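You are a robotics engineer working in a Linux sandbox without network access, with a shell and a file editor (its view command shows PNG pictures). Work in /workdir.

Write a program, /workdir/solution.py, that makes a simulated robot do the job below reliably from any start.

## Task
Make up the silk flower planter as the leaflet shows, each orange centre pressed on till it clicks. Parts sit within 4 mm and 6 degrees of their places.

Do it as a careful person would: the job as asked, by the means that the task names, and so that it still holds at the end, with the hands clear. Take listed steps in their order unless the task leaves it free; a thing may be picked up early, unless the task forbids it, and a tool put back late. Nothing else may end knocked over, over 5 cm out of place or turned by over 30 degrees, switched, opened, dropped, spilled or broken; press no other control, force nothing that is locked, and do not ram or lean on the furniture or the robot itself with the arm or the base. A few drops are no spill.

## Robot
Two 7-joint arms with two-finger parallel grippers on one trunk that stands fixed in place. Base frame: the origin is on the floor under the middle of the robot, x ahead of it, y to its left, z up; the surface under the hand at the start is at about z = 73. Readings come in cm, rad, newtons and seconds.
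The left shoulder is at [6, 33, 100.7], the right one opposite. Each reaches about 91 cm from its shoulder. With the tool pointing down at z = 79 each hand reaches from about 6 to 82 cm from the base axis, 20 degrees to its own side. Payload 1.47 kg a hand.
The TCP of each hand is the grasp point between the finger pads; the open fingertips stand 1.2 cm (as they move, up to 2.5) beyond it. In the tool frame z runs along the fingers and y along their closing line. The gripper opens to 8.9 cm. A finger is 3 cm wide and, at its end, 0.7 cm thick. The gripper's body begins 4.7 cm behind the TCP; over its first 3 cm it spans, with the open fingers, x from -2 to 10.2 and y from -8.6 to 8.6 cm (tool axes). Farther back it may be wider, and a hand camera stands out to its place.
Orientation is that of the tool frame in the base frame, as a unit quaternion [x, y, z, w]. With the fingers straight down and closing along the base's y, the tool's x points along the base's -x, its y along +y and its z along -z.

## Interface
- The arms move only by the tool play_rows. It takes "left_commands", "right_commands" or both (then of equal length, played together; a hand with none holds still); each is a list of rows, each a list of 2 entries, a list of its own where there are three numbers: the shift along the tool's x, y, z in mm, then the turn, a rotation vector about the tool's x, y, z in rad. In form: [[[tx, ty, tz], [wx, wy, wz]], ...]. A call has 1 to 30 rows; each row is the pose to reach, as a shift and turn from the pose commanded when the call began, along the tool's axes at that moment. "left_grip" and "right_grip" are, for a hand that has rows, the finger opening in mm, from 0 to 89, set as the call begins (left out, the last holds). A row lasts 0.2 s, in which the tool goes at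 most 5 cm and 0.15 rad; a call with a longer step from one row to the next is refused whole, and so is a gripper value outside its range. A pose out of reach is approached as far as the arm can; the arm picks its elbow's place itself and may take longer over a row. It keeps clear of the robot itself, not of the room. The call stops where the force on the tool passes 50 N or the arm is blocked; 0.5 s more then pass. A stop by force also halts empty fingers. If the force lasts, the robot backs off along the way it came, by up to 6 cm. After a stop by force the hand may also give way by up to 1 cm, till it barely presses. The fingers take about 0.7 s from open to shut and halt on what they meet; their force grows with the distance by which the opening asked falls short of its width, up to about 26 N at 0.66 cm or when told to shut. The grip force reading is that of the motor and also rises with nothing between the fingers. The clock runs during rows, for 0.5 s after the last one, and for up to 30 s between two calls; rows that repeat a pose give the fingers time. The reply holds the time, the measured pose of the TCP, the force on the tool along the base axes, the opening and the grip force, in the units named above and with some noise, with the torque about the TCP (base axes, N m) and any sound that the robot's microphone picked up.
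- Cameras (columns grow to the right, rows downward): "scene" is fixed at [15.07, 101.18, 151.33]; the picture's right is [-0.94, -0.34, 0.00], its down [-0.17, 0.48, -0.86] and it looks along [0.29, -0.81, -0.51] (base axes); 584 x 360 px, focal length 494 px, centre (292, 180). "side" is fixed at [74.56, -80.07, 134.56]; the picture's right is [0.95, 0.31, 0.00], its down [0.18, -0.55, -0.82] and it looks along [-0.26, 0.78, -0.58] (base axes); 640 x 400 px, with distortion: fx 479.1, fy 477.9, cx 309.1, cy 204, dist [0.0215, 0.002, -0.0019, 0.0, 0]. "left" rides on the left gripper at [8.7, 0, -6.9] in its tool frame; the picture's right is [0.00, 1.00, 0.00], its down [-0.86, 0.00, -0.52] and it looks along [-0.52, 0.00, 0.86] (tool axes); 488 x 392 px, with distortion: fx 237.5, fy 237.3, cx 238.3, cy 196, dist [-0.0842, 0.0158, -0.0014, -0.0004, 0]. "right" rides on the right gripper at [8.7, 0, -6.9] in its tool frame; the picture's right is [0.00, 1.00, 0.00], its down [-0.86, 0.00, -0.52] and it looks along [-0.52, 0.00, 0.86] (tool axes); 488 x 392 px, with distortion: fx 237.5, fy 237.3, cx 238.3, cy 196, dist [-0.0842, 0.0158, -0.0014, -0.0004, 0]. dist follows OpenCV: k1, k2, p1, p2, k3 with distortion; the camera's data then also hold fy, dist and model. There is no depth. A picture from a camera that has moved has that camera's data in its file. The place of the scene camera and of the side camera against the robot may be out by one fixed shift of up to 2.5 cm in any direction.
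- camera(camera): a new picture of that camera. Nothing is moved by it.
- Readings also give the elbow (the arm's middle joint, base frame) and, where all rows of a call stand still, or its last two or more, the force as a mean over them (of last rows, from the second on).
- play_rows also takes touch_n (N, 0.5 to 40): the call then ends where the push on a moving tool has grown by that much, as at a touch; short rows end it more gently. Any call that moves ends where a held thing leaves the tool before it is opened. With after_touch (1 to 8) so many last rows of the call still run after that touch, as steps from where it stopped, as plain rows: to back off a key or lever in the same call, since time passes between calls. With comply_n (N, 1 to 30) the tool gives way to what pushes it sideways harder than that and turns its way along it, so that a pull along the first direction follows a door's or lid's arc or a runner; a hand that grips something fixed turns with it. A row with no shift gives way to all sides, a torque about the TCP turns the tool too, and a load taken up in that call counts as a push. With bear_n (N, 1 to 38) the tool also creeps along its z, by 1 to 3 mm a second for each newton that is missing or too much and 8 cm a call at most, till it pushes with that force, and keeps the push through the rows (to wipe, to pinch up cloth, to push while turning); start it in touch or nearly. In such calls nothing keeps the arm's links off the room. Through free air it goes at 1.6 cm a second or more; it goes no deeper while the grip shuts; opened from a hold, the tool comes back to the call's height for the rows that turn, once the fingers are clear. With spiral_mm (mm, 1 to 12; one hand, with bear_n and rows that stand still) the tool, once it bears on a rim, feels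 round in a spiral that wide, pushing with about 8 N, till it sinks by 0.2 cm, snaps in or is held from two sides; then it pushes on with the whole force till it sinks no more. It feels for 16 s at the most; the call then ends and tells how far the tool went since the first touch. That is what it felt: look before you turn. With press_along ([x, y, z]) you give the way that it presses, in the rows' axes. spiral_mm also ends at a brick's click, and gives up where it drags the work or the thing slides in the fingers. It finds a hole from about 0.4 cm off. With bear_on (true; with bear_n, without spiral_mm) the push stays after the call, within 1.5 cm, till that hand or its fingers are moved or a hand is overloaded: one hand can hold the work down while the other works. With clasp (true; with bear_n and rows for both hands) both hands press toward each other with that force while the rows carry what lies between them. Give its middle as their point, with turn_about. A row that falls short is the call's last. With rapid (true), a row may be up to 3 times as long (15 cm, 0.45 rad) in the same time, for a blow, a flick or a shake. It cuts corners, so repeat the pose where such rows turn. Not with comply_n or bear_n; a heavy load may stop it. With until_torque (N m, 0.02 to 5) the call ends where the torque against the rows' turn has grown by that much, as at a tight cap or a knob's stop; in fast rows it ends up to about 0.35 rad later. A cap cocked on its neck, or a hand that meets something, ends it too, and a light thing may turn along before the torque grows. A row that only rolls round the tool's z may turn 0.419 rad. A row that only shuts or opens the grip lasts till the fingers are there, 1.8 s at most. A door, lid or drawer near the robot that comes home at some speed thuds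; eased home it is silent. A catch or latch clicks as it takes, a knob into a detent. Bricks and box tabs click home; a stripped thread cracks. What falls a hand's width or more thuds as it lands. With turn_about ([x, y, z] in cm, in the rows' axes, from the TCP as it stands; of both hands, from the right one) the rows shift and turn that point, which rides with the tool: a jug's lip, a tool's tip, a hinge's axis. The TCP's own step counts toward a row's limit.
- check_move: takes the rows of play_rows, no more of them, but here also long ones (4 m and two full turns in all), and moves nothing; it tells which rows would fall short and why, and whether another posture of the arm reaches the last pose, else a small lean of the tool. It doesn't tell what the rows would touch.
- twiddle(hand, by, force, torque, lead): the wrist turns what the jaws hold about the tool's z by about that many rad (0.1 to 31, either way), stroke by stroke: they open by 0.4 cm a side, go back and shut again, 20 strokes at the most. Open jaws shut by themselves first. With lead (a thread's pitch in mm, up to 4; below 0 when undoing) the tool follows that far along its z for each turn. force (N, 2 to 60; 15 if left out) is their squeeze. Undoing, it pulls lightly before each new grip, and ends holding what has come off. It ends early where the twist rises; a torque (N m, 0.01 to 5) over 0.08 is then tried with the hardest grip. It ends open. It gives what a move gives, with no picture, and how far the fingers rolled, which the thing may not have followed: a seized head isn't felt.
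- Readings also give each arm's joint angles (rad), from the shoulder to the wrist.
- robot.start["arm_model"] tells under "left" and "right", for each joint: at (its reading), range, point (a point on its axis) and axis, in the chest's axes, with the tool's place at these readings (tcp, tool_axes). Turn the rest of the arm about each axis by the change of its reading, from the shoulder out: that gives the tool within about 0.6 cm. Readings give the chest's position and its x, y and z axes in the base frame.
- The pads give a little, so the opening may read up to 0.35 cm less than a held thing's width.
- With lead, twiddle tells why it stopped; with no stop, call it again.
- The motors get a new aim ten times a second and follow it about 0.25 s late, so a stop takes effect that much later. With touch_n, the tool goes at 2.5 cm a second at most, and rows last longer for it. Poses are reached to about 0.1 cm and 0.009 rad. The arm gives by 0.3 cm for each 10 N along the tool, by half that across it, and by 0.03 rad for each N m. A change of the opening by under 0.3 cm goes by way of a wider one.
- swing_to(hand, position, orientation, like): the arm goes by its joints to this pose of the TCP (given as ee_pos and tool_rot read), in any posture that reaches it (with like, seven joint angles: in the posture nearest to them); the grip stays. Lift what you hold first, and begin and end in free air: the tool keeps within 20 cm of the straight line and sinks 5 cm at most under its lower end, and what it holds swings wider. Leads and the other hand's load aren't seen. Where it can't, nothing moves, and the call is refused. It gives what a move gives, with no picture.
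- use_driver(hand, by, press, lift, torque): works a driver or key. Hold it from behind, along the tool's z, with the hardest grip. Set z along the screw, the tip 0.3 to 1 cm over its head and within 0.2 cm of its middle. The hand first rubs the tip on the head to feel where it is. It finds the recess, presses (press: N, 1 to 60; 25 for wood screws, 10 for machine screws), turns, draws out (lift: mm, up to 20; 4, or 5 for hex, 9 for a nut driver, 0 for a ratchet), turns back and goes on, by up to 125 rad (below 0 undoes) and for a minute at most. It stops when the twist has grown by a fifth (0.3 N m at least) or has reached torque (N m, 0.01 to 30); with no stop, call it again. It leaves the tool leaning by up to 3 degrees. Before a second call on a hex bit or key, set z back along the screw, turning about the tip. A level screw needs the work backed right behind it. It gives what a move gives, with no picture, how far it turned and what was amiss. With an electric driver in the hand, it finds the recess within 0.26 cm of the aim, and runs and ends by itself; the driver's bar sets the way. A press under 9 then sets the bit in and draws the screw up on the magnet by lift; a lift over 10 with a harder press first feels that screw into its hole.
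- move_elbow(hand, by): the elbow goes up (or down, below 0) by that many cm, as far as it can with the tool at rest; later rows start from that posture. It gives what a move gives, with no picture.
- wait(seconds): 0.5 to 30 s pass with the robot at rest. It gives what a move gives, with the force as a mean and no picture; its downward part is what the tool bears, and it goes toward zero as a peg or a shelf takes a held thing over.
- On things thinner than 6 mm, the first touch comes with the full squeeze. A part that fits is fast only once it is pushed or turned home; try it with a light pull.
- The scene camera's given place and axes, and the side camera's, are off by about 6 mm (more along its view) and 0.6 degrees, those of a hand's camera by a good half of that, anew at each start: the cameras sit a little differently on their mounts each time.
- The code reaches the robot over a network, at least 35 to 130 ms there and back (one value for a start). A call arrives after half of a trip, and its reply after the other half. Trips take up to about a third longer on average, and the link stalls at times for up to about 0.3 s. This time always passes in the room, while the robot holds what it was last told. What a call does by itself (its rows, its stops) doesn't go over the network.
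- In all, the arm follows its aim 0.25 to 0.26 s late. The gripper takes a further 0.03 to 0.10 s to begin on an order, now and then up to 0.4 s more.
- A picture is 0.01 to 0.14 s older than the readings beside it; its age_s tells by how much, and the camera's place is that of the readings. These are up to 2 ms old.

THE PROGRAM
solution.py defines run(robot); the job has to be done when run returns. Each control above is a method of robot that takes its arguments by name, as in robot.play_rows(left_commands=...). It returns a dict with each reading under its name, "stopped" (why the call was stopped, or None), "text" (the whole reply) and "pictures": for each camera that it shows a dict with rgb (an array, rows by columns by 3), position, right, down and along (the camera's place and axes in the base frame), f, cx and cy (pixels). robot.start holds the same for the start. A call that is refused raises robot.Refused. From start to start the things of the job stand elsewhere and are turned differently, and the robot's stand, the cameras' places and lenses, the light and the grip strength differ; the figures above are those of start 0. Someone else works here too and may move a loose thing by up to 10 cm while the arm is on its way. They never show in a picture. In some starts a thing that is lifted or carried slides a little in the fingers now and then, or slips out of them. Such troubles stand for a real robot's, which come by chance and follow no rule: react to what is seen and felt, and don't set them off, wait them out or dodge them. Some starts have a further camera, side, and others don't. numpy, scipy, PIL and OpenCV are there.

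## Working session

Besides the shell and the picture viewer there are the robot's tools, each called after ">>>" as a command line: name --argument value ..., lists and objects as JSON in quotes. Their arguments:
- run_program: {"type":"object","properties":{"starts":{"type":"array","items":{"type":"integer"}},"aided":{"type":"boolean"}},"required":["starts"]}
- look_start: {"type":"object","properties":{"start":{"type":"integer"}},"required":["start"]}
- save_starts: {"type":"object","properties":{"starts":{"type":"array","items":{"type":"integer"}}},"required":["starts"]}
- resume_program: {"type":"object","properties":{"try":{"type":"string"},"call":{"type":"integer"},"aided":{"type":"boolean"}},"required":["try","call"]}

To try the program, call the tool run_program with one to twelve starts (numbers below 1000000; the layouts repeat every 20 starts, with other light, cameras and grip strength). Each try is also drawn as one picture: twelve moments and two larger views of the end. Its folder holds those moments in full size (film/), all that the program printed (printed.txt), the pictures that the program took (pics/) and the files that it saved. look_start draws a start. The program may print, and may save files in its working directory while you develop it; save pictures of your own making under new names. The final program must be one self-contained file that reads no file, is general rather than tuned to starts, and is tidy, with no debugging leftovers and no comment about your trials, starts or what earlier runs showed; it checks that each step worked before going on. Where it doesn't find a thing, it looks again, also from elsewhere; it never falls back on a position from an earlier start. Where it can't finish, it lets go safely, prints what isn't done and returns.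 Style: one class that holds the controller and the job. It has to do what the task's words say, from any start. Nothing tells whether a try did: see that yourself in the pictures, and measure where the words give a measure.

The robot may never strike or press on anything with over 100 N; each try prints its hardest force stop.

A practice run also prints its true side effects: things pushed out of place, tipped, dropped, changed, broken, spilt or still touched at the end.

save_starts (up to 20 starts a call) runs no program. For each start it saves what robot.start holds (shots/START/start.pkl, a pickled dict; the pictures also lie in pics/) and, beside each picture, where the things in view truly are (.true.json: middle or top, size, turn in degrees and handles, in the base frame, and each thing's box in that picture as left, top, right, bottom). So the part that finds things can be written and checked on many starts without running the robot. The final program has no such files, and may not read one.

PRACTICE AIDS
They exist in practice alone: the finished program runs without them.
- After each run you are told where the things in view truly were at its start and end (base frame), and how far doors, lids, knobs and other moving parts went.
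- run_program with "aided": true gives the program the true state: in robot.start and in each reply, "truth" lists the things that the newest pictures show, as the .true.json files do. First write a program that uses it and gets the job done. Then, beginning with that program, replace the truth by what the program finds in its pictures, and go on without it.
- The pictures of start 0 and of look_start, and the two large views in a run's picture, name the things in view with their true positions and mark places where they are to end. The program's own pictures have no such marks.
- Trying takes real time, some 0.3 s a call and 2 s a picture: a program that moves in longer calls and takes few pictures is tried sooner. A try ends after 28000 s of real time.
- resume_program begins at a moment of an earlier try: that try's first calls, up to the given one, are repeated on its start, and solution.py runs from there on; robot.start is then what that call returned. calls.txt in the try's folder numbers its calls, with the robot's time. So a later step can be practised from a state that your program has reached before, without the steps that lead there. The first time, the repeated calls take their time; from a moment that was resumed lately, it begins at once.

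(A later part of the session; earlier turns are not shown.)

>>> run_program --starts '[1549,1570,1593,1607,1626,1641,1664,1683,1708,1737]' --aided true

```text
start 1549: the program ran to its end; ended at 1115 s after 534 calls; force stops 0; side effects: none; picture: runs/027_start1549/film.png
truly, at the start (base frame, cm): flower planter middle [59.3, -1.0, 75.4], turned -90.0 degrees; flower stem middle [47.4, 19.1, 80.0], turned -63.0 degrees; leaf pair middle [48.6, 2.7, 73.7], turned -31.0 degrees; flower calyx middle [52.2, 29.8, 73.5], turned 138.0 degrees; large pink petal cup middle [72.8, -28.8, 74.0], turned -180.0 degrees; small pink petal cup middle [65.2, -30.5, 74.0], turned 125.0 degrees; flower stem middle [50.8, 20.9, 80.0], turned -63.0 degrees; leaf pair middle [81.4, 25.2, 73.7], turned 8.0 degrees; flower calyx middle [60.7, 17.9, 73.5], turned -48.0 degrees; large yellow petal cup middle [47.9, -13.2, 74.0], turned -148.0 degrees; small yellow petal cup middle [52.1, -22.5, 74.0], turned 123.0 degrees; flower stem middle [54.1, 22.6, 80.0], turned -63.0 degrees; leaf pair middle [60.4, 31.4, 73.7], turned 10.0 degrees; flower calyx middle [35.4, 18.7, 73.5], turned -170.0 degrees; large purple petal cup middle [66.1, -18.7, 74.0], turned -97.0 degrees; small purple petal cup middle [42.5, -23.5, 74.0], turned -98.0 degrees
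truly, at the end (base frame, cm): flower planter middle [59.3, -1.0, 75.4], turned -90.0 degrees; flower stem middle [60.1, 7.7, 81.0], turned -102.0 degrees; leaf pair middle [60.1, -1.1, 80.8], turned -91.0 degrees; flower calyx middle [52.2, 29.8, 73.5], turned 138.0 degrees; large pink petal cup middle [72.8, -28.8, 74.0], turned -180.0 degrees; small pink petal cup middle [65.2, -30.5, 74.0], turned 125.0 degrees; flower stem middle [60.1, -1.0, 81.0], turned -60.0 degrees; flower calyx middle [60.7, 17.9, 73.5], turned -48.0 degrees; large yellow petal cup middle [47.9, -13.2, 74.0], turned -148.0 degrees; small yellow petal cup middle [52.1, -22.5, 74.0], turned 123.0 degrees; flower stem middle [60.1, -9.8, 81.0], turned -61.0 degrees; leaf pair middle [60.1, -9.8, 80.8], turned -90.0 degrees; flower calyx middle [35.4, 18.7, 73.5], turned -170.0 degrees; large purple petal cup middle [66.1, -18.7, 74.0], turned -97.0 degrees; small purple petal cup middle [42.5, -23.5, 74.0], turned -98.0 degrees; bow pick middle [56.7, -5.4, 77.5], turned 90.0 degrees
Stopped because the green leaf could not be taken to its place. Steps not done: leaf, calyx, large, small, centre.

start 1570: the program ran to its end; ended at 962 s after 570 calls; force stops 0; side effects: none; picture: runs/027_start1570/film.png
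truly, at the start (base frame, cm): flower planter middle [59.4, -8.8, 75.4], turned -91.0 degrees; flower stem middle [57.4, 9.0, 80.0], turned -90.0 degrees; leaf pair middle [46.3, 18.1, 73.7], turned 108.0 degrees; flower calyx middle [37.8, 18.1, 73.5], turned 73.0 degrees; large pink petal cup middle [64.6, -29.2, 74.0], turned -150.0 degrees; small pink petal cup middle [37.8, -36.2, 74.0], turned -112.0 degrees; flower stem middle [61.2, 9.0, 80.0], turned -90.0 degrees; leaf pair middle [56.0, 16.6, 73.7], turned 10.0 degrees; flower calyx middle [38.9, 10.4, 73.5], turned 134.0 degrees; large yellow petal cup middle [80.6, -33.2, 74.0], turned 59.0 degrees; small yellow petal cup middle [48.6, -5.0, 74.0], turned 89.0 degrees; flower stem middle [65.0, 9.0, 80.0], turned -90.0 degrees; leaf pair middle [76.4, 20.3, 73.7], turned -2.0 degrees; flower calyx middle [48.9, -17.2, 73.5], turned -83.0 degrees; large purple petal cup middle [47.2, -25.2, 74.0], turned 98.0 degrees; small purple petal cup middle [56.3, -26.2, 74.0], turned 30.0 degrees
truly, at the end (base frame, cm): flower planter middle [59.4, -8.8, 75.4], turned -91.0 degrees; flower stem middle [60.4, -0.1, 81.0], turned -110.0 degrees; leaf pair middle [60.4, 0.0, 80.8], turned -91.0 degrees; flower calyx middle [60.4, -0.1, 84.6], turned 73.0 degrees; large pink petal cup middle [60.4, -0.1, 86.1], turned -178.0 degrees; small pink petal cup middle [60.4, -0.1, 86.9], turned -101.0 degrees; flower stem middle [60.2, -8.9, 81.0], turned -89.0 degrees; leaf pair middle [60.1, -17.7, 80.8], turned -90.0 degrees; flower calyx middle [60.0, -17.6, 84.6], turned 136.0 degrees; large yellow petal cup middle [60.3, -8.9, 86.1], turned -21.0 degrees; small yellow petal cup middle [60.2, -8.9, 86.9],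 turned 93.0 degrees; flower stem middle [60.0, -17.7, 81.0], turned -129.0 degrees; leaf pair middle [60.3, -8.9, 80.8], turned 90.0 degrees; flower calyx middle [60.2, -8.9, 84.6], turned -84.0 degrees; large purple petal cup middle [60.1, -17.7, 86.1], turned 66.0 degrees; small purple petal cup middle [60.1, -17.6, 86.9], turned 82.0 degrees
The planter is made up.

start 1593: the program ran to its end; ended at 930 s after 543 calls; force stops 0; side effects: none; picture: runs/027_start1593/film.png
truly, at the start (base frame, cm): flower planter middle [53.1, 7.1, 75.4], turned -100.0 degrees; flower stem middle [47.4, 24.0, 80.0], turned -90.0 degrees; leaf pair middle [42.9, 32.5, 73.7], turned -101.0 degrees; flower calyx middle [24.9, 12.4, 73.5], turned -147.0 degrees; large pink petal cup middle [32.1, -7.2, 74.0], turned -76.0 degrees; small pink petal cup middle [35.5, 1.6, 74.0], turned -152.0 degrees; flower stem middle [51.2, 24.0, 80.0], turned -90.0 degrees; leaf pair middle [54.0, 31.4, 73.7], turned 175.0 degrees; flower calyx middle [34.0, 21.0, 73.5], turned -47.0 degrees; large yellow petal cup middle [40.9, 16.8, 74.0], turned -1.0 degrees; small yellow petal cup middle [26.1, 0.9, 74.0], turned -80.0 degrees; flower stem middle [55.0, 24.0, 80.0], turned -90.0 degrees; leaf pair middle [70.5, 29.9, 73.7], turned 139.0 degrees; flower calyx middle [32.5, 34.4, 73.5], turned 65.0 degrees; large purple petal cup middle [54.4, -12.8, 74.0], turned 69.0 degrees; small purple petal cup middle [28.1, -21.5, 74.0], turned 102.0 degrees
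truly, at the end (base frame, cm): flower planter middle [53.1, 7.1, 75.4], turned -100.0 degrees; flower stem middle [55.4, 15.6, 81.0], turned -80.0 degrees; leaf pair middle [53.9, 6.9, 80.8], turned -99.0 degrees; flower calyx middle [53.9, 6.9, 84.6], turned -146.0 degrees; large pink petal cup middle [55.5, 15.6, 86.1], turned -56.0 degrees; small pink petal cup middle [55.4, 15.6, 86.9], turned -151.0 degrees; flower stem middle [53.9, 6.9, 81.0], turned -80.0 degrees; leaf pair middle [52.4, -1.7, 80.8], turned 81.0 degrees; flower calyx middle [55.5, 15.7, 84.6], turned -26.0 degrees; large yellow petal cup middle [54.0, 6.9, 86.1], turned 9.0 degrees; small yellow petal cup middle [53.9, 6.9, 86.9], turned -82.0 degrees; flower stem middle [52.3, -1.8, 81.0], turned -110.0 degrees; leaf pair middle [55.4, 15.6, 80.8], turned 80.0 degrees; flower calyx middle [52.3, -1.8, 84.6], turned 66.0 degrees; large purple petal cup middle [52.3, -1.8, 86.1], turned 90.0 degrees; small purple petal cup middle [52.3, -1.8, 86.9], turned 100.0 degrees
The planter is made up.

start 1607: the program ran to its end; ended at 946 s after 576 calls; force stops 0; side effects: none; picture: runs/027_start1607/film.png
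truly, at the start (base frame, cm): flower planter middle [66.7, -2.0, 75.4], turned 90.0 degrees; flower stem middle [59.6, 26.5, 80.0], turned -91.0 degrees; leaf pair middle [41.3, 35.9, 73.7], turned 34.0 degrees; flower calyx middle [57.2, 14.4, 73.5], turned -42.0 degrees; large pink petal cup middle [59.4, -22.0, 74.0], turned 127.0 degrees; small pink petal cup middle [46.0, -26.8, 74.0], turned 79.0 degrees; flower stem middle [63.4, 26.5, 80.0], turned -91.0 degrees; leaf pair middle [63.3, 35.9, 73.7], turned 19.0 degrees; flower calyx middle [49.9, 5.5, 73.5], turned 88.0 degrees; large yellow petal cup middle [52.0, -7.4, 74.0], turned -23.0 degrees; small yellow petal cup middle [41.4, 3.2, 74.0], turned -132.0 degrees; flower stem middle [67.2, 26.4, 80.0], turned -91.0 degrees; leaf pair middle [75.7, 32.1, 73.7], turned -51.0 degrees; flower calyx middle [51.3, 33.3, 73.5], turned 8.0 degrees; large purple petal cup middle [71.5, -24.6, 74.0], turned 63.0 degrees; small purple petal cup middle [41.2, -10.4, 74.0], turned -151.0 degrees
truly, at the end (base frame, cm): flower planter middle [66.7, -2.0, 75.4], turned 90.0 degrees; flower stem middle [66.0, -10.8, 81.0], turned -110.0 degrees; leaf pair middle [66.0, -2.0, 80.8], turned -90.0 degrees; large pink petal cup middle [66.0, -10.8, 86.1], turned 179.0 degrees; small pink petal cup middle [66.0, -10.8, 86.9], turned 96.0 degrees; flower stem middle [65.9, -2.0, 81.0], turned -101.0 degrees; leaf pair middle [66.0, -10.8, 80.8], turned -88.0 degrees; flower calyx middle [66.0, -10.8, 84.6], turned 129.0 degrees; large yellow petal cup middle [65.9, -2.0, 86.1], turned -43.0 degrees; small yellow petal cup middle [65.9, -2.1, 86.9], turned -133.0 degrees; flower stem middle [65.8, 6.8, 81.0],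 turned -76.0 degrees; leaf pair middle [65.9, 6.8, 80.8], turned -89.0 degrees; flower calyx middle [65.9, -2.1, 84.6], turned -61.0 degrees; large purple petal cup middle [65.8, 6.8, 86.1], turned 22.0 degrees; small purple petal cup middle [65.9, 6.9, 86.9], turned -147.0 degrees; bow pick middle [69.2, 2.4, 77.5], turned 91.0 degrees
The planter is made up.

start 1626: the program ran to its end; ended at 1078 s after 666 calls; force stops 0; side effects: none; picture: runs/027_start1626/film.png
truly, at the start (base frame, cm): flower planter middle [54.3, 4.0, 75.4], turned -90.0 degrees; flower stem middle [51.0, 23.5, 80.0], turned -72.0 degrees; leaf pair middle [40.8, 11.4, 73.7], turned -179.0 degrees; flower calyx middle [40.3, 31.1, 73.5], turned 168.0 degrees; large pink petal cup middle [41.5, -2.2, 74.0], turned 160.0 degrees; small pink petal cup middle [62.9, -15.2, 74.0], turned 11.0 degrees; flower stem middle [54.6, 24.7, 80.0], turned -72.0 degrees; leaf pair middle [64.7, 25.5, 73.7], turned -89.0 degrees; flower calyx middle [32.7, 37.5, 73.5], turned 18.0 degrees; large yellow petal cup middle [51.9, -22.3, 74.0], turned 172.0 degrees; small yellow petal cup middle [34.0, 22.5, 74.0], turned -36.0 degrees; flower stem middle [58.2, 25.9, 80.0], turned -72.0 degrees; leaf pair middle [55.4, 35.1, 73.7], turned -18.0 degrees; flower calyx middle [41.4, 6.2, 73.5], turned 60.0 degrees; large purple petal cup middle [63.5, -4.3, 74.0], turned 0.0 degrees; small purple petal cup middle [30.8, 4.0, 74.0], turned -31.0 degrees
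truly, at the end (base frame, cm): flower planter middle [54.3, 4.0, 75.4], turned -90.0 degrees; flower stem middle [55.1, 12.8, 81.0], turned -72.0 degrees; leaf pair middle [55.1, 4.0, 80.8], turned -89.0 degrees; flower calyx middle [55.2, 3.9, 84.6], turned 170.0 degrees; large pink petal cup middle [55.1, 12.8, 86.1], turned 140.0 degrees; small pink petal cup middle [55.1, 12.8, 86.9], turned 3.0 degrees; flower stem middle [55.1, 4.0, 81.0], turned -71.0 degrees; leaf pair middle [55.1, 12.8, 80.8], turned -90.0 degrees; flower calyx middle [55.1, 12.8, 84.6], turned -21.0 degrees; large yellow petal cup middle [55.1, 3.9, 86.1], turned 173.0 degrees; small yellow petal cup middle [55.1, 4.0, 86.9], turned -39.0 degrees; flower stem middle [55.1, -4.8, 81.0], turned -73.0 degrees; leaf pair middle [55.2, -4.8, 80.8], turned -90.0 degrees; flower calyx middle [55.1, -4.9, 84.6], turned 91.0 degrees; large purple petal cup middle [55.1, -4.9, 86.1], turned -19.0 degrees; small purple petal cup middle [55.1, -4.8, 86.9], turned -34.0 degrees
The planter is made up.

start 1641: the program ran to its end; ended at 934 s after 593 calls; force stops 0; side effects: none; picture: runs/027_start1641/film.png
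truly, at the start (base frame, cm): flower planter middle [68.0, -5.0, 75.4], turned -96.0 degrees; flower stem middle [67.4, 14.7, 80.0], turned -100.0 degrees; leaf pair middle [79.4, 23.3, 73.7], turned 166.0 degrees; flower calyx middle [55.7, -8.3, 73.5], turned 115.0 degrees; large pink petal cup middle [68.1, -26.9, 74.0], turned -98.0 degrees; small pink petal cup middle [77.0, -23.3, 74.0], turned -162.0 degrees; flower stem middle [71.2, 14.0, 80.0], turned -100.0 degrees; leaf pair middle [67.0, 24.1, 73.7], turned -142.0 degrees; flower calyx middle [46.8, -19.8, 73.5], turned 118.0 degrees; large yellow petal cup middle [60.0, -33.4, 74.0], turned -88.0 degrees; small yellow petal cup middle [56.9, -18.3, 74.0], turned 21.0 degrees; flower stem middle [74.9, 13.4, 80.0], turned -100.0 degrees; leaf pair middle [49.5, 23.3, 73.7], turned -122.0 degrees; flower calyx middle [57.3, 27.7, 73.5], turned -129.0 degrees; large purple petal cup middle [81.1, -38.1, 74.0], turned 12.0 degrees; small purple petal cup middle [47.4, -30.9, 74.0], turned 65.0 degrees
truly, at the end (base frame, cm): flower planter middle [68.0, -5.0, 75.4], turned -96.0 degrees; flower stem middle [67.8, -13.9, 81.0], turned -130.0 degrees; leaf pair middle [67.9, -13.8, 80.8], turned -95.0 degrees; flower calyx middle [68.8, -5.1, 84.6], turned 143.0 degrees; large pink petal cup middle [69.7, 3.7, 86.1], turned 162.0 degrees; small pink petal cup middle [69.8, 3.7, 86.9], turned -145.0 degrees; flower stem middle [68.8, -5.0, 81.0], turned -109.0 degrees; leaf pair middle [68.8, -5.0, 80.8], turned 85.0 degrees; flower calyx middle [69.7, 3.7, 84.6], turned 107.0 degrees; large yellow petal cup middle [68.7, -5.0, 86.1], turned -118.0 degrees; small yellow petal cup middle [68.8,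 -5.0, 86.9], turned 21.0 degrees; flower stem middle [69.7, 3.7, 81.0], turned -119.0 degrees; leaf pair middle [69.7, 3.8, 80.8], turned -97.0 degrees; flower calyx middle [67.8, -13.8, 84.6], turned 161.0 degrees; large purple petal cup middle [67.8, -13.9, 86.1], turned 12.0 degrees; small purple petal cup middle [67.8, -13.9, 86.9], turned 65.0 degrees
The planter is made up.

start 1664: the program ran to its end; ended at 847 s after 508 calls; force stops 0; side effects: none; picture: runs/027_start1664/film.png
truly, at the start (base frame, cm): flower planter middle [67.8, 2.5, 75.4], turned -91.0 degrees; flower stem middle [62.4, 19.0, 80.0], turned -90.0 degrees; leaf pair middle [61.7, 28.9, 73.7], turned -111.0 degrees; flower calyx middle [55.2, 26.8, 73.5], turned 85.0 degrees; large pink petal cup middle [44.8, -29.5, 74.0], turned -113.0 degrees; small pink petal cup middle [53.0, -4.6, 74.0], turned 38.0 degrees; flower stem middle [66.2, 19.0, 80.0], turned -90.0 degrees; leaf pair middle [79.7, 29.8, 73.7], turned 121.0 degrees; flower calyx middle [48.8, 32.7, 73.5], turned 33.0 degrees; large yellow petal cup middle [43.2, -1.3, 74.0], turned -48.0 degrees; small yellow petal cup middle [53.6, -31.0, 74.0], turned 11.0 degrees; flower stem middle [70.0, 19.0, 80.0], turned -90.0 degrees; leaf pair middle [70.7, 29.3, 73.7], turned -80.0 degrees; flower calyx middle [53.0, 13.8, 73.5], turned -158.0 degrees; large purple petal cup middle [57.8, -21.5, 74.0], turned 179.0 degrees; small purple petal cup middle [57.1, -14.1, 74.0], turned -48.0 degrees
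truly, at the end (base frame, cm): flower planter middle [67.8, 2.5, 75.4], turned -91.0 degrees; flower stem middle [68.4, -6.4, 81.0], turned -100.0 degrees; leaf pair middle [68.8, 11.2, 80.8], turned -91.0 degrees; flower calyx middle [68.4, -6.4, 84.6], turned 5.0 degrees; large pink petal cup middle [68.8, 11.3, 86.1], turned -84.0 degrees; small pink petal cup middle [68.8, 11.3, 86.9], turned 41.0 degrees; flower stem middle [68.6, 2.5, 81.0], turned -90.0 degrees; leaf pair middle [68.6, 2.5, 80.8], turned 90.0 degrees; flower calyx middle [68.8, 11.3, 84.6], turned -27.0 degrees; large yellow petal cup middle [68.6, 2.5, 86.1], turned 33.0 degrees; small yellow petal cup middle [68.5, 2.5, 86.9], turned 62.0 degrees; flower stem middle [68.8, 11.2, 81.0], turned -90.0 degrees; leaf pair middle [68.4, -6.3, 80.8], turned 88.0 degrees; flower calyx middle [68.6, 2.5, 84.6], turned -157.0 degrees; large purple petal cup middle [68.4, -6.4, 86.1], turned 151.0 degrees; small purple petal cup middle [68.4, -6.4, 86.9], turned -46.0 degrees
The planter is made up.

start 1683: the program ran to its end; ended at 984 s after 569 calls; force stops 0; side effects: none; picture: runs/027_start1683/film.png
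truly, at the start (base frame, cm): flower planter middle [55.2, 9.6, 75.4], turned -88.0 degrees; flower stem middle [46.4, 30.9, 80.0], turned -97.0 degrees; leaf pair middle [48.4, 40.1, 73.7], turned -114.0 degrees; flower calyx middle [40.1, 20.7, 73.5], turned 124.0 degrees; large pink petal cup middle [45.3, -19.7, 74.0], turned -45.0 degrees; small pink petal cup middle [33.7, 7.8, 74.0], turned 5.0 degrees; flower stem middle [50.1, 30.5, 80.0], turned -97.0 degrees; leaf pair middle [37.6, 40.7, 73.7], turned 59.0 degrees; flower calyx middle [46.2, 3.7, 73.5], turned -154.0 degrees; large yellow petal cup middle [37.1, -1.0, 74.0], turned -47.0 degrees; small yellow petal cup middle [39.9, 8.6, 74.0], turned 79.0 degrees; flower stem middle [53.9, 30.0, 80.0], turned -97.0 degrees; leaf pair middle [41.7, 15.0, 73.7], turned -180.0 degrees; flower calyx middle [64.0, 12.8, 73.5], turned -126.0 degrees; large purple petal cup middle [55.7, -18.4, 74.0], turned -161.0 degrees; small purple petal cup middle [33.5, -15.0, 74.0], turned -157.0 degrees
truly, at the end (base frame, cm): flower planter middle [55.2, 9.6, 75.4], turned -88.0 degrees; flower stem middle [55.7, 18.5, 81.0], turned -87.0 degrees; leaf pair middle [55.7, 18.4, 80.8], turned 91.0 degrees; flower calyx middle [55.7, 18.5, 84.6], turned 125.0 degrees; large pink petal cup middle [55.7, 18.5, 86.1], turned -59.0 degrees; small pink petal cup middle [55.7, 18.5, 86.9], turned 1.0 degrees; flower stem middle [56.0, 9.7, 81.0], turned -87.0 degrees; leaf pair middle [56.4, 0.9, 80.8], turned 91.0 degrees; flower calyx middle [56.3, 0.9, 84.6], turned -144.0 degrees; large yellow petal cup middle [56.0, 9.7, 86.1], turned -76.0 degrees; small yellow petal cup middle [56.0, 9.7, 86.9], turned 82.0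 degrees; flower stem middle [56.4, 0.9, 81.0], turned -97.0 degrees; leaf pair middle [56.0, 9.8, 80.8], turned -87.0 degrees; flower calyx middle [56.0, 9.7, 84.6], turned -115.0 degrees; large purple petal cup middle [56.3, 0.8, 86.1], turned -161.0 degrees; small purple petal cup middle [56.3, 0.9, 86.9], turned -156.0 degrees
The planter is made up.

start 1708: the program ran to its end; ended at 745 s after 475 calls; force stops 0; side effects: none; picture: runs/027_start1708/film.png
truly, at the start (base frame, cm): flower planter middle [65.1, -10.0, 75.4], turned -92.0 degrees; flower stem middle [63.5, 8.6, 80.0], turned -97.0 degrees; leaf pair middle [75.5, 19.7, 73.7], turned 170.0 degrees; flower calyx middle [39.4, -17.6, 73.5], turned -145.0 degrees; large pink petal cup middle [72.3, -39.7, 74.0], turned -1.0 degrees; small pink petal cup middle [45.0, -37.3, 74.0], turned -97.0 degrees; flower stem middle [67.2, 8.1, 80.0], turned -97.0 degrees; leaf pair middle [46.3, 22.6, 73.7], turned -16.0 degrees; flower calyx middle [42.0, -7.9, 73.5], turned 137.0 degrees; large yellow petal cup middle [62.5, -29.9, 74.0], turned -66.0 degrees; small yellow petal cup middle [52.6, -17.2, 74.0], turned 25.0 degrees; flower stem middle [71.0, 7.6, 80.0], turned -97.0 degrees; leaf pair middle [51.9, -3.9, 73.7], turned 123.0 degrees; flower calyx middle [44.3, 0.3, 73.5], turned 61.0 degrees; large purple petal cup middle [72.1, -30.2, 74.0], turned 132.0 degrees; small purple petal cup middle [50.2, -29.7, 74.0], turned -6.0 degrees
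truly, at the end (base frame, cm): flower planter middle [65.1, -10.0, 75.4], turned -92.0 degrees; flower stem middle [66.2, -1.3, 81.0], turned -107.0 degrees; leaf pair middle [66.2, -1.3, 80.8], turned 88.0 degrees; flower calyx middle [65.5, -18.8, 84.6], turned -144.0 degrees; large pink petal cup middle [66.2, -1.2, 86.1], turned -22.0 degrees; small pink petal cup middle [66.2, -1.3, 86.9], turned -88.0 degrees; flower stem middle [65.8, -10.1, 81.0], turned -97.0 degrees; leaf pair middle [65.5, -18.9, 80.8], turned -92.0 degrees; large yellow petal cup middle [65.8, -10.0, 86.1], turned -45.0 degrees; small yellow petal cup middle [65.8, -10.1, 86.9], turned 25.0 degrees; flower stem middle [65.5, -18.9, 81.0], turned -97.0 degrees; leaf pair middle [65.9, -10.1, 80.8], turned 87.0 degrees; flower calyx middle [66.1, -1.3, 84.6], turned 60.0 degrees; large purple petal cup middle [65.5, -18.9, 86.1], turned 131.0 degrees; small purple petal cup middle [65.5, -18.9, 86.9], turned -3.0 degrees; bow pick middle [62.3, -14.3, 77.5], turned 88.0 degrees
The planter is made up.

start 1737: the program ran to its end; ended at 1006 s after 601 calls; force stops 0; side effects: none; picture: runs/027_start1737/film.png
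truly, at the start (base frame, cm): flower planter middle [56.9, 1.1, 75.4], turned -99.0 degrees; flower stem middle [51.8, 19.6, 80.0], turned -83.0 degrees; leaf pair middle [35.8, 21.1, 73.7], turned -123.0 degrees; flower calyx middle [34.9, 6.1, 73.5], turned 44.0 degrees; large pink petal cup middle [36.5, -31.5, 74.0], turned -6.0 degrees; small pink petal cup middle [48.8, -29.2, 74.0], turned 30.0 degrees; flower stem middle [55.6, 20.1, 80.0], turned -83.0 degrees; leaf pair middle [48.0, 29.2, 73.7], turned 11.0 degrees; flower calyx middle [66.9, 10.1, 73.5], turned 57.0 degrees; large yellow petal cup middle [51.4, -20.6, 74.0], turned 177.0 degrees; small yellow petal cup middle [57.2, -32.2, 74.0], turned -99.0 degrees; flower stem middle [59.3, 20.6, 80.0], turned -83.0 degrees; leaf pair middle [74.6, 33.5, 73.7], turned 154.0 degrees; flower calyx middle [40.1, -5.1, 73.5], turned -29.0 degrees; large purple petal cup middle [43.7, 2.5, 74.0], turned 79.0 degrees; small purple petal cup middle [63.2, -24.7, 74.0], turned -147.0 degrees
truly, at the end (base frame, cm): flower planter middle [56.9, 1.1, 75.4], turned -99.0 degrees; flower stem middle [59.1, 9.7, 81.0], turned -82.0 degrees; leaf pair middle [56.4, -7.8, 80.8], turned -99.0 degrees; flower calyx middle [59.1, 9.7, 84.6], turned 43.0 degrees; large pink petal cup middle [59.1, 9.6, 86.1], turned -5.0 degrees; small pink petal cup middle [59.1, 9.7, 86.9], turned 31.0 degrees; flower stem middle [57.7, 0.9, 81.0], turned -84.0 degrees; leaf pair middle [57.7, 0.9, 80.8], turned 81.0 degrees; flower calyx middle [57.7, 0.9, 84.6], turned 80.0 degrees; large yellow petal cup middle [57.7, 0.9, 86.1], turned 117.0 degrees; small yellow petal cup middle [57.7, 0.8, 86.9], turned -46.0 degrees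; flower stem middle [56.3, -7.8, 81.0], turned -81.0 degrees; leaf pair middle [59.1, 9.7, 80.8], turned 81.0 degrees; flower calyx middle [56.3, -7.8, 84.6], turned -29.0 degrees; large purple petal cup middle [56.3, -7.8, 86.1], turned 58.0 degrees; small purple petal cup middle [56.4, -7.8, 86.9], turned -146.0 degrees
The planter is made up.
```

```bash
cd /workdir && wc runs/027_start1549/log.txt && cut -c1-260 runs/027_start1549/log.txt | tail -90
```

```text
  513  5907 34362 runs/027_start1549/log.txt
  #442 pic95 left
  BLOB leaf [75.2 -9.1 78.3] 12 3
  WAYS [(0, 0.0, None, 0.19), (87, 4.1, None, 0.14), (93, 4.2, None, 0.14), (0, 0.0, None, 0.0), (86, 3.2, None, 0.21)]
  FOUND leaf [81.2 19.4 74.2] tilt 180 None 0.54 TRUE ([-21.1, -20.5], 7.1, 'yaw', np.float64(-1.0), 'tilt', 0)
MISHAP the green leaf could not be taken to its place
  #444 t901 l n20 [70.05, 19.79, 92.25] F [-0.2, 0.7, 0.1] w 8.87 {'left_grip': 89.0}  
  #445 t902 l n5 [69.8, 23.82, 92.94] F [0.1, -0.9, 0.1] w 8.87 {'left_grip': 89.0}  
  #446 pic96 left
  #448 t904 l n4 [69.79, 22.29, 94.78] F [-0.5, -0.2, 0.2] w 8.87 {'left_grip': 89.0}  
  #449 pic97 left
  #451 t910 l n20 [71.84, 20.63, 97.02] F [0.0, 0.2, 0.3] w 8.87 {'left_grip': 89.0}  
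  #452 t911 l n5 [72.1, 20.43, 97.39] F [-0.4, 0.9, 0.3] w 8.87 {'left_grip': 89.0}  
  #453 pic98 left
  #455 t917 l n20 [71.18, 23.33, 90.44] F [0.0, 0.4, 0.2] w 8.87 {'left_grip': 89.0}  
  #456 t919 l n7 [79.02, 22.35, 88.05] F [0.7, -0.1, 0.3] w 8.87 {'left_grip': 89.0}  
  #457 pic99 left
  #459 t924 l n20 [61.54, 22.95, 89.51] F [0.1, -0.1, 0.3] w 8.87 {'left_grip': 89.0}  
  #460 t929 l n20 [59.04, 20.76, 90.65] F [1.0, -0.8, -0.9] w 8.87 {'left_grip': 89.0}  
  #461 t932 l n13 [73.82, 16.3, 91.42] F [0.1, -0.5, 0.5] w 8.87 {'left_grip': 89.0}  
  #462 pic100 left
  #464 t937 l n20 [60.75, 22.1, 91.03] F [0.2, -0.1, -0.2] w 8.87 {'left_grip': 89.0}  
  #465 t943 l n20 [64.07, 24.55, 90.37] F [0.0, -0.1, 0.0] w 8.87 {'left_grip': 89.0}  
  #466 t945 l n9 [80.23, 22.7, 90.04] F [0.2, 0.0, 0.2] w 8.87 {'left_grip': 89.0}  
  #467 pic101 left
  BLOB leaf [81.7 20.1 74.4] 373 3
  WAYS [(180, 1.2, None, 0.54), (72, 0.9, None, 0.49), (180, 2.3, None, 0.45), (180, 1.2, None, 0.54), (168, 1.6, None, 0.54)]
  #469 t952 l n20 [62.74, 20.54, 90.29] F [-0.3, -0.6, -0.1] w 8.87 {'left_grip': 89.0}  
  #470 t958 l n20 [60.66, 14.84, 90.37] F [0.0, -0.4, 0.1] w 8.87 {'left_grip': 89.0}  
  #471 t961 l n13 [75.35, 8.42, 88.29] F [-0.1, -0.1, -0.1] w 8.87 {'left_grip': 89.0}  
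  #472 pic102 left
  #474 t965 l n13 [74.02, 6.63, 89.76] F [0.3, -0.5, 0.6] w 8.87 {'left_grip': 89.0}  
  #475 pic103 left
  #477 t970 l n20 [62.36, 10.06, 90.26] F [0.3, 0.4, -0.7] w 8.87 {'left_grip': 89.0}  
  #478 t972 l n10 [68.53, 7.17, 87.78] F [-0.4, 0.2, -0.3] w 8.87 {'left_grip': 89.0}  
  #479 pic104 left
  BLOB leaf [75.5  8.5 78.3] 31 3
  WAYS [(90, 4.1, None, 0.12), (90, 4.1, None, 0.12), (81, 3.9, None, 0.12), (72, 4.9, None, 0.13), (92, 3.3, None, 0.16)]
  #481 t981 l n20 [67.48, 12.59, 87.61] F [-0.5, 0.3, -0.1] w 8.87 {'left_grip': 89.0}  
  #482 t984 l n11 [74.7, 11.67, 86.89] F [1.4, 0.6, 0.0] w 8.87 {'left_grip': 89.0}  
  #483 pic105 left
  #485 t988 l n15 [74.22, 10.04, 90.43] F [0.1, 0.9, 0.2] w 8.87 {'left_grip': 89.0}  
  #486 pic106 left
  #488 t994 l n20 [62.77, 13.17, 90.6] F [0.2, 0.2, 0.5] w 8.87 {'left_grip': 89.0}  
  #489 t996 l n11 [68.67, 10.76, 88.25] F [-0.2, -0.1, -0.3] w 8.87 {'left_grip': 89.0}  
  #490 pic107 left
  BLOB leaf [75.7 11.9 78.9] 26 3
  WAYS [(72, 5.3, None, 0.18), (180, 6.2, None, 0.14), (51, 5.0, None, 0.13), (72, 5.3, None, 0.19), (74, 5.0, None, 0.14)]
  FOUND leaf [81.2 19.3 74.2] tilt 180 None 0.54 TRUE ([-21.1, -20.4], 7.1, 'yaw', np.float64(-1.0), 'tilt', 0)
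MISHAP the green leaf could not be taken to its place
  #492 t1008 l n21 [70.03, 23.84, 93.07] F [-0.4, 1.1, -0.2] w 8.87 {'left_grip': 89.0}  
  #493 pic108 left
  #495 t1014 l n20 [50.71, 40.08, 99.83] F [0.7, -0.5, 0.5] w 8.87 {'left_grip': 89.0}  
  #496 t1018 l n20 [34.09, 54.05, 104.02] F [-0.7, -0.3, -0.2] w 8.87 {'left_grip': 89.0}  
  #497 t1020 swing_tol n0 [34.04, 53.88, 103.94] F [0.4, 0.6, 0.0] w 8.87 {'hand': 'left', 'position': [34.00545822518282, 53.92411405656439, 103.97733739902394], 'like': [-0.64, -0.43, 0.0, 2.25, 0.0, 1.3, -2.83], 'orientation': [-0.4617486132350339, 0.887010
  #499 t1026 l n20 [54.64, 37.04, 101.09] F [0.1, 0.9, -0.7] w 8.87 {'left_grip': 89.0}  
  #500 t1030 l n21 [74.7, 20.57, 97.87] F [0.0, -0.3, 0.1] w 8.87 {'left_grip': 89.0}  
  #501 pic109 left
  #503 t1036 l n20 [65.5, 21.46, 97.52] F [-0.5, 0.3, -1.2] w 8.87 {'left_grip': 89.0}  
  #504 t1038 l n8 [71.97, 20.12, 97.42] F [-0.5, -0.3, 0.1] w 8.87 {'left_grip': 89.0}  
  #505 pic110 left
  #507 t1044 l n20 [71.08, 23.37, 90.29] F [0.1, 0.0, 0.0] w 8.87 {'left_grip': 89.0}  
  #508 t1046 l n6 [79.05, 22.23, 87.99] F [-0.2, 1.3, 0.2] w 8.87 {'left_grip': 89.0}  
  #509 pic111 left
  #511 t1051 l n20 [61.37, 22.98, 89.5] F [-0.3, 0.0, 0.0] w 8.87 {'left_grip': 89.0}  
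  #512 t1056 l n20 [58.87, 20.72, 90.78] F [0.1, 0.4, 1.6] w 8.87 {'left_grip': 89.0}  
  #513 t1058 l n12 [73.77, 16.45, 91.68] F [0.0, -0.1, 0.1] w 8.87 {'left_grip': 89.0}  
  #514 pic112 left
  #516 t1064 l n20 [60.73, 22.07, 91.0] F [-1.2, -0.5, 0.3] w 8.87 {'left_grip': 89.0}  
  #517 t1070 l n20 [64.04, 24.53, 90.28] F [-0.9, -0.5, 0.3] w 8.87 {'left_grip': 89.0}  
  #518 t1073 l n9 [80.24, 22.92, 89.89] F [0.5, 0.5, -0.5] w 8.87 {'left_grip': 89.0}  
  #519 pic113 left
  BLOB leaf [81.7 20.1 74.4] 390 3
  WAYS [(180, 1.2, None, 0.53), (72, 0.9, None, 0.49), (180, 2.3, None, 0.45), (180, 1.2, None, 0.53), (168, 1.6, None, 0.54)]
  #521 t1080 l n20 [53.43, 22.97, 90.17] F [0.0, -0.3, 0.5] w 8.87 {'left_grip': 89.0}  
  #522 t1085 l n20 [51.72, 17.99, 90.39] F [0.2, -0.4, -0.5] w 8.87 {'left_grip': 89.0}  
  #523 t1089 l n17 [75.89, 8.1, 89.81] F [-0.7, -0.5, 0.1] w 8.87 {'left_grip': 89.0}  
  #524 pic114 left
  #526 t1092 l n7 [71.85, 6.09, 89.95] F [0.2, 0.5, 0.1] w 8.87 {'left_grip': 89.0}  
  #527 pic115 left
  #529 t1097 l n20 [62.73, 9.49, 89.42] F [0.0, -0.5, 0.5] w 8.87 {'left_grip': 89.0}  
  #530 t1099 l n8 [68.84, 6.84, 87.47] F [0.3, 0.7, 0.2] w 8.87 {'left_grip': 89.0}  
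  #531 pic116 left
  BLOB leaf [75.7  8.1 78. ] 21 3
  WAYS [(0, 4.5, None, 0.15), (89, 4.1, None, 0.15), (89, 4.1, None, 0.15), (0, 4.5, None, 0.15), (90, 3.3, None, 0.18)]
  BLOB leaf [99.7 -8.  74.8] 31 0
  FOUND leaf [81.3 19.4 74.2] tilt 180 None 0.53 TRUE ([-21.2, -20.5], 7.1, 'yaw', np.float64(-1.0), 'tilt', 0)
MISHAP the green leaf could not be taken to its place
FINAL 6 parts; yel leaf yaw-1, pur leaf yaw0, bow bow pick yaw0
  #533 t1111 l n22 [33.91, 53.81, 103.98] F [-0.1, -1.0, 0.4] w 8.87 {'left_grip': 89.0}  
  #534 t1115 swing_tol n0 [34.03, 53.92, 103.98] F [0.1, 0.7, -0.3] w 8.87 {'hand': 'left', 'position': [34.00545822518282, 53.92411405656439, 103.97733739902394], 'like': [-0.64, -0.43, 0.0, 2.25, 0.0, 1.3, -2.83], 'orientation': [-0.4617486132350339, 0.88701
```

View /workdir/runs/027_start1549/film.png

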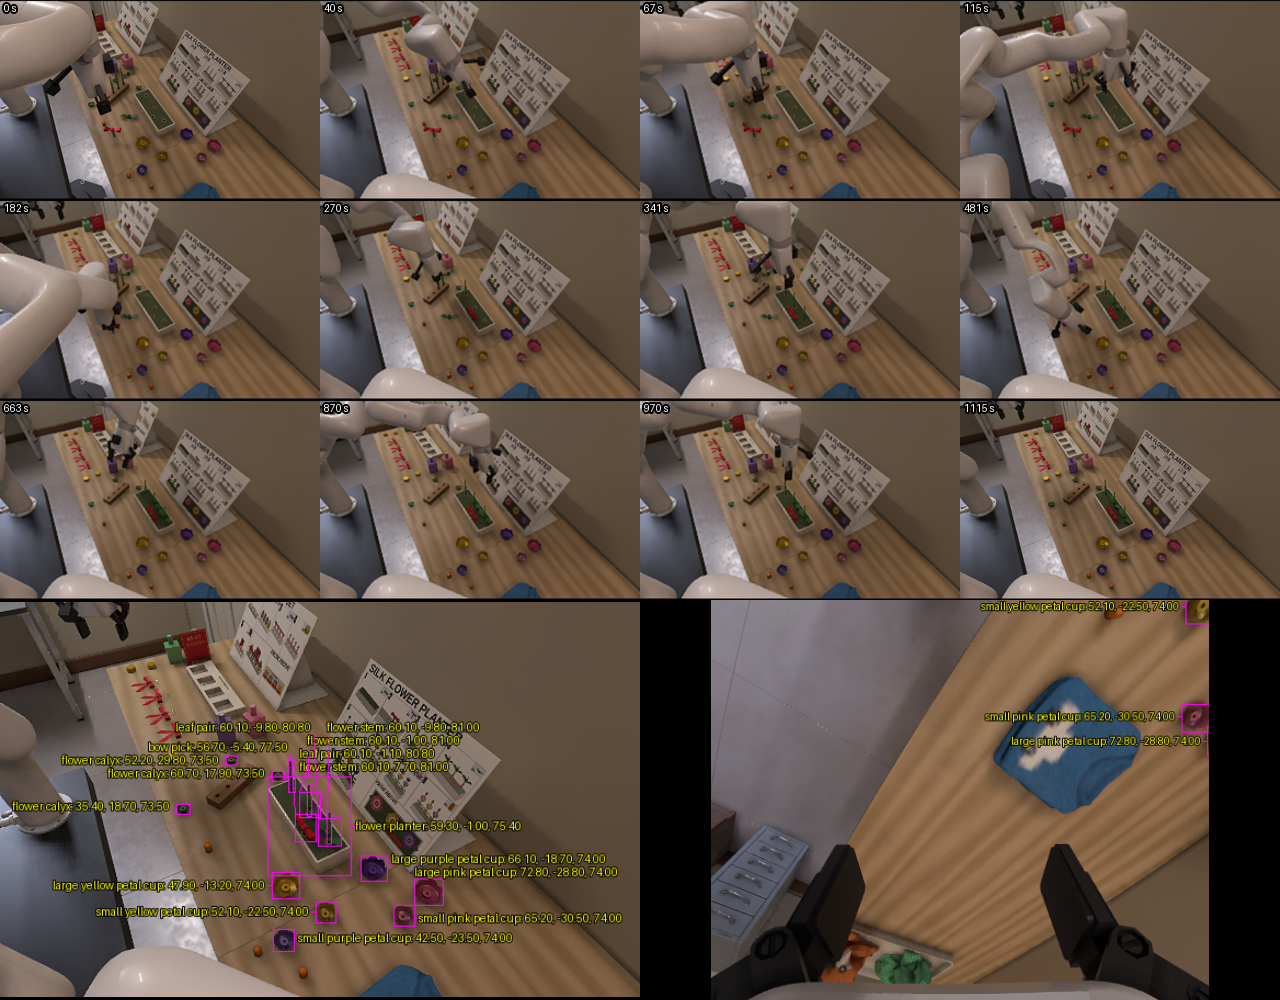

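```bash
cd /workdir && grep -n "MISHAP\|DOUBT" runs/027_start1549/log.txt | head -20; n=$(grep -n "MISHAP\|DOUBT" runs/027_start1549/log.txt | head -1 | cut -d: -f1); sed -n "$((n-50)),$((n+75))p" runs/027_start1549/log.txt | cut -c1-220
```

```text
183:MISHAP the green leaf is not where it was
291:MISHAP the green leaf slipped out of the fingers
308:MISHAP the green leaf could not be taken to its place
341:MISHAP the green leaf could not be taken to its place
384:MISHAP the green leaf could not be taken to its place
428:MISHAP the green leaf could not be taken to its place
472:MISHAP the green leaf could not be taken to its place
510:MISHAP the green leaf could not be taken to its place
  #151 t270 l n3 [50.61, 20.58, 83.82] F [-0.7, 0.6, 1.0] w 0.89 {'left_grip': 0.0}  
  #152 t271 l n6 [50.69, 20.57, 86.77] F [-0.6, -0.5, -0.3] w 0.89   
  setting yellow [60.  -1.2 84.8 20.   8.   0. ] 0.0
  #154 t275 l n12 [60.03, -1.17, 91.57] F [-0.2, -0.2, -0.8] w 0.89   
  #155 pic34 left
  ring [-0.    0.04  0.  ] 0.04
  slip [-0.   -0.09  0.  ] w 0.89
  #156 t277 l n9 [59.97, -1.17, 88.43] F [-0.5, -0.7, -0.2] w 0.89   
  #157 t284 l n30 [59.87, -1.14, 84.83] F [0.9, -0.6, 0.1] w 0.89 {'touch_n': 5}  
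  #158 t286 l n4 [59.96, -1.13, 84.83] F [0.5, -0.7, -0.1] w 0.89 {'touch_n': 5} stopped in row 4 (left hand): touch;  
  probe [0. 0.] foot [ 0.01 -0.02] over seat 0.01 over entry -3.19 
  #159 t287 l n3 [59.96, -1.13, 84.83] F [0.1, 0.5, -0.4] w 1.64 {'left_grip': 16.9}  
  #160 t289 l n9 [60.04, -1.08, 91.02] F [-0.1, 0.7, 0.2] w 1.68   
  TRUE [('stem', [0.1, -0.1], 8.2, -62.0, 0)]
PLAN stem ['purple'] [54.1 22.6 73.4] left 8 0
  #162 t297 l n10 [52.37, 19.19, 92.59] F [-0.2, 0.0, 0.0] w 4.95 {'left_grip': 50.0}  
  #163 pic35 left
  inspect stem [ 0.07 -0.09  0.  ] 0.0 0.73
  grasp [54.  22.4 83.8 20.   8.   0. ] 0.6
  #165 t300 l n10 [54.06, 22.25, 90.0] F [0.8, -0.3, 0.1] w 2.36 {'left_grip': 23.5}  
  #166 pic36 left
  last look 1.0 0.0
  #167 t305 l n19 [54.07, 22.29, 83.82] F [0.6, 0.1, 0.0] w 2.36 {'touch_n': 4}  
  #168 t306 l n3 [54.08, 22.3, 83.83] F [0.8, 0.2, -0.1] w 0.89 {'left_grip': 0.0}  
  #169 t308 l n6 [54.03, 22.34, 86.78] F [0.3, -0.2, -0.2] w 0.89   
  setting purple [ 60.  -10.   84.9  20.    8.    0. ] 0.0
  #171 t313 l n18 [60.0, -9.91, 91.43] F [-0.1, 0.1, -0.5] w 0.89   
  #172 pic37 left
  ring [0.02 0.02 0.  ] 0.05
  slip [-0.   -0.08  0.  ] w 0.89
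  #173 t315 l n9 [60.01, -9.95, 88.49] F [-0.4, -0.6, -0.1] w 0.89   
  #174 t322 l n30 [59.99, -9.89, 84.95] F [-0.2, 0.3, 1.0] w 0.89 {'touch_n': 5}  
  #175 t323 l n4 [60.01, -9.94, 84.82] F [-1.0, 2.1, 2.4] w 0.89 {'touch_n': 5}  
  probe [0. 0.] foot [ 0.03 -0.  ] over seat -0.01 over entry -3.21 
  #176 t325 l n3 [59.99, -9.93, 84.83] F [0.3, -0.4, -0.4] w 1.69 {'left_grip': 16.9}  
  #177 t328 l n9 [59.9, -9.97, 90.75] F [0.5, 0.1, 0.5] w 1.69   
  TRUE [('stem', [0.1, -0.1], 8.1, -62.0, 0)]
  #179 t330 l n6 [55.37, -1.18, 97.81] F [1.1, -1.2, -0.5] w 8.89 {'left_grip': 89.0}  
  #180 pic38 left
  review bow bow -0.0 0.81 TRUE None
PLAN leaf ['yellow'] [48.6  2.7 72.9] right 0 0
  #182 t346 l n18 [34.09, 54.01, 104.04] F [-0.6, -0.7, 0.2] w 8.89 {'left_grip': 89.0}  
  #184 t350 r n18 [48.99, 2.12, 81.65] F [0.3, -0.4, 0.0] w 5.0 {'right_grip': 50.0}  
  #185 pic39 right
  inspect leaf [-0.02 -0.04  0.  ] 0.1 0.86
  grasp [ 48.5   2.6  75.6 -31.    0.    0. ] 1.1
  #187 t352 r n4 [48.41, 2.68, 77.68] F [-0.7, 0.7, 0.2] w 3.28 {'right_grip': 33.0}  
  #188 t353 r n1 [48.5, 2.61, 77.71] F [0.2, 0.4, 0.2] w 3.28   
  #189 pic40 right
  last look 0.0 1.0
MISHAP the green leaf is not where it was
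  #191 t356 r n8 [43.5, 4.6, 94.65] F [0.3, 0.3, 0.5] w 8.86 {'right_grip': 89.0}  
  #192 pic41 right
  #194 t360 r n17 [34.1, -54.05, 103.97] F [0.3, -0.4, -0.3] w 8.86 {'right_grip': 89.0}  
  #196 t365 r n19 [48.46, 8.22, 94.44] F [0.1, -0.2, 0.1] w 8.86 {'right_grip': 89.0}  
  #197 pic42 right
  #199 t370 r n19 [34.02, -53.82, 104.18] F [0.0, 0.8, -0.5] w 8.86 {'right_grip': 89.0}  
  #201 t375 r n18 [53.8, 3.48, 94.4] F [-0.3, -0.1, -0.1] w 8.86 {'right_grip': 89.0}  
  #202 pic43 right
  #204 t380 r n18 [33.94, -53.73, 103.93] F [0.3, 0.2, -0.7] w 8.86 {'right_grip': 89.0}  
  #206 t384 l n16 [46.75, 10.62, 82.62] F [-0.6, 0.2, -0.5] w 8.89 {'left_grip': 89.0}  
  #207 pic44 left
  #209 t388 l n15 [47.56, 11.31, 82.54] F [-1.1, 0.0, -0.1] w 8.89 {'left_grip': 89.0}  
  #210 pic45 left
  #212 t393 l n17 [48.65, 10.83, 82.57] F [-0.4, -0.4, -0.7] w 8.89 {'left_grip': 89.0}  
  #213 pic46 left
  BLOB leaf [47.7 10.8 74.5] 1116 3
  WAYS [(0, 0.0, None, 0.83), (180, 1.2, None, 0.67), (72, 0.9, None, 0.55), (0, 0.0, None, 0.83), (1, 0.1, None, 0.84)]
  FOUND leaf [47.7 10.9 72.9] tilt 0 None 0.83 TRUE ([0.0, 0.0], 0.0, 'yaw', np.float64(71.0), 'tilt', 0)
PLAN leaf ['yellow'] [47.7 10.9 72.9] right 0 0
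  #215 t410 l n21 [34.0, 53.92, 103.91] F [0.3, 0.0, 0.2] w 8.89 {'left_grip': 89.0}  
  #217 t415 r n20 [48.4, 10.54, 81.92] F [0.2, 0.3, -0.2] w 5.0 {'right_grip': 50.0}  
  #218 pic47 right
  inspect leaf [ 0.05 -0.04  0.  ] 0.3 0.85
  grasp [ 47.7  10.7  75.6 -19.3   0.    0. ] 1.0
  #220 t417 r n4 [47.69, 10.89, 77.75] F [-0.1, -0.3, 0.0] w 3.3 {'right_grip': 33.0}  
  #221 t418 r n1 [47.68, 10.8, 77.76] F [-0.4, 0.4, -0.9] w 3.3   
  #222 pic48 right
  last look 1.0 0.0
  #223 t420 r n7 [47.72, 10.85, 75.59] F [0.2, 0.6, 0.7] w 3.3 {'touch_n': 4}  
  #224 t422 r n3 [47.72, 10.85, 75.6] F [0.6, 0.5, 0.5] w 1.85 {'right_grip': 7.0}  
  #225 t424 r n6 [47.7, 10.7, 78.64] F [0.5, 0.1, 0.7] w 1.85   
  setting yellow [ 60.  -1.  83. -90.  -0.   0.] 1.5
  #227 t427 r n12 [60.03, -0.99, 92.57] F [0.0, 0.4, 0.3] w 1.85   
  #228 pic49 right
  slip [-0.06 -0.    0.  ] w 1.85
  #229 t429 r n7 [59.99, -1.02, 90.54] F [0.2, -1.6, -0.4] w 1.85   
  #230 t435 r n24 [59.99, -0.99, 87.23] F [-0.3, 0.7, 0.7] w 1.85 {'touch_n': 2.5}  
  #231 t441 r n30 [59.97, -0.96, 83.68] F [-0.2, 0.2, -0.8] w 1.85 {'touch_n': 2.5}  
  #232 t443 r n6 [59.95, -0.91, 83.05] F [-0.3, -0.7, -0.7] w 1.85 {'touch_n': 2.5}  
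  probe [0. 0.] foot [-0.05  0.09] over seat -0.0 over entry -7.05 
  #233 t445 r n3 [59.96, -0.91, 83.07] F [0.2, -0.3, -0.4] w 2.64 {'right_grip': 26.500000000000004}  
  #234 t448 r n11 [59.96, -0.98, 91.12] F [0.1, 0.3, -0.2] w 2.64   
  TRUE [('leaf pair', [-0.1, 0.0], 16.9, -90.0, 1), ('stem', [0.0, -0.1], 1.5, -61.0, 0)]
PLAN leaf [] [60.4 31.4 72.9] left 24 90
  #236 t460 r n18 [34.07, -54.02, 104.18] F [0.4, -0.3, 0.2] w 8.91 {'right_grip': 89.0}  
  #238 t464 l n15 [60.03, 33.77, 85.23] F [0.2, 0.3, 0.3] w 8.89 {'left_grip': 89.0}  
  #239 pic50 left
  inspect leaf [-0.08  0.06  0.  ] -0.1 0.85
  grasp [ 60.4  31.8  75.  100.5  24.    0. ] 7.5
  #241 t466 l n8 [60.32, 31.7, 76.51] F [-0.4, -0.2, 0.1] w 8.89 {'left_grip': 89.0}  
  #242 pic51 left
  last look 1.0 0.0
  #243 t468 l n6 [60.39, 31.7, 75.15] F [0.1, 0.3, 0.9] w 8.89 {'touch_n': 4}  
  #244 t470 l n3 [60.39, 31.7, 75.19] F [0.2, -0.1, 0.4] w 8.34 {'left_grip': 72.00000000000001}  
  #245 t472 l n6 [60.35, 31.73, 78.04] F [0.1, -0.1, 0.2] w 8.34   
  set down [43.8 -1.5 75.3 10.  24.   0. ] part pitch 24 rise 0
  #247 t481 l n20 [43.73, -1.59, 76.51] F [-0.4, -0.1, 1.0] w 8.34   
  #248 t485 l n17 [43.87, -1.56, 75.19] F [-0.3, 0.4, -0.2] w 8.34 {'touch_n': 2.5} stopped in row 16 (left hand): touch;  
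  #249 t486 l n3 [43.85, -1.5, 75.19] F [0.4, -0.2, 0.3] w 8.91 {'left_grip': 89.0}  
  #250 t488 l n4 [43.86, -1.69, 77.24] F [-0.3, 0.0, 0.3] w 8.91   
PLAN leaf ['purple'] [43.5 -1.5 72.9] right 0 0
  #252 t502 l n20 [34.12, 53.89, 104.08] F [0.5, -0.3, -0.8] w 8.91 {'left_grip': 89.0}  
  #253 t505 swing_tol n0 [34.03, 53.93, 103.97] F [-0.3, -0.3, 0.3] w 8.91 {'hand': 'left', 'position': [34.00545822518282, 53.92411405656439, 103.97733739902394], 'like': [-0.64, -0.43, 0.0, 2.25, 0.0, 1.3, -2.83], 'ori
  #255 t510 r n17 [43.88, -2.0, 81.77] F [0.4, -0.7, -0.7] w 5.0 {'right_grip': 50.0}  
  #256 pic52 right
  inspect leaf [ 0.07 -0.2   0.  ] 0.4 0.85
  grasp [ 43.5  -1.7  75.6 -79.6   0.    0. ] 0.4
  #258 t512 r n4 [43.53, -1.6, 77.76] F [-0.9, -0.6, 0.1] w 3.24 {'right_grip': 33.0}  
  #259 pic53 right
  last look 1.0 0.0
  #260 t514 r n7 [43.41, -1.61, 75.66] F [-0.4, -0.8, -0.2] w 3.24 {'touch_n': 4}  
  #261 t515 r n1 [43.42, -1.61, 75.68] F [-0.5, 0.1, -0.7] w 3.24   
  #262 t516 r n1 [43.55, -1.7, 75.69] F [0.2, 0.6, 1.1] w 3.24   
  #263 t516 r n1 [43.49, -1.53, 75.69] F [-0.3, 0.3, 0.6] w 3.24   
  #264 t518 r n3 [43.59, -1.59, 75.71] F [0.1, -0.1, 0.6] w 1.84 {'right_grip': 7.0}  
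```

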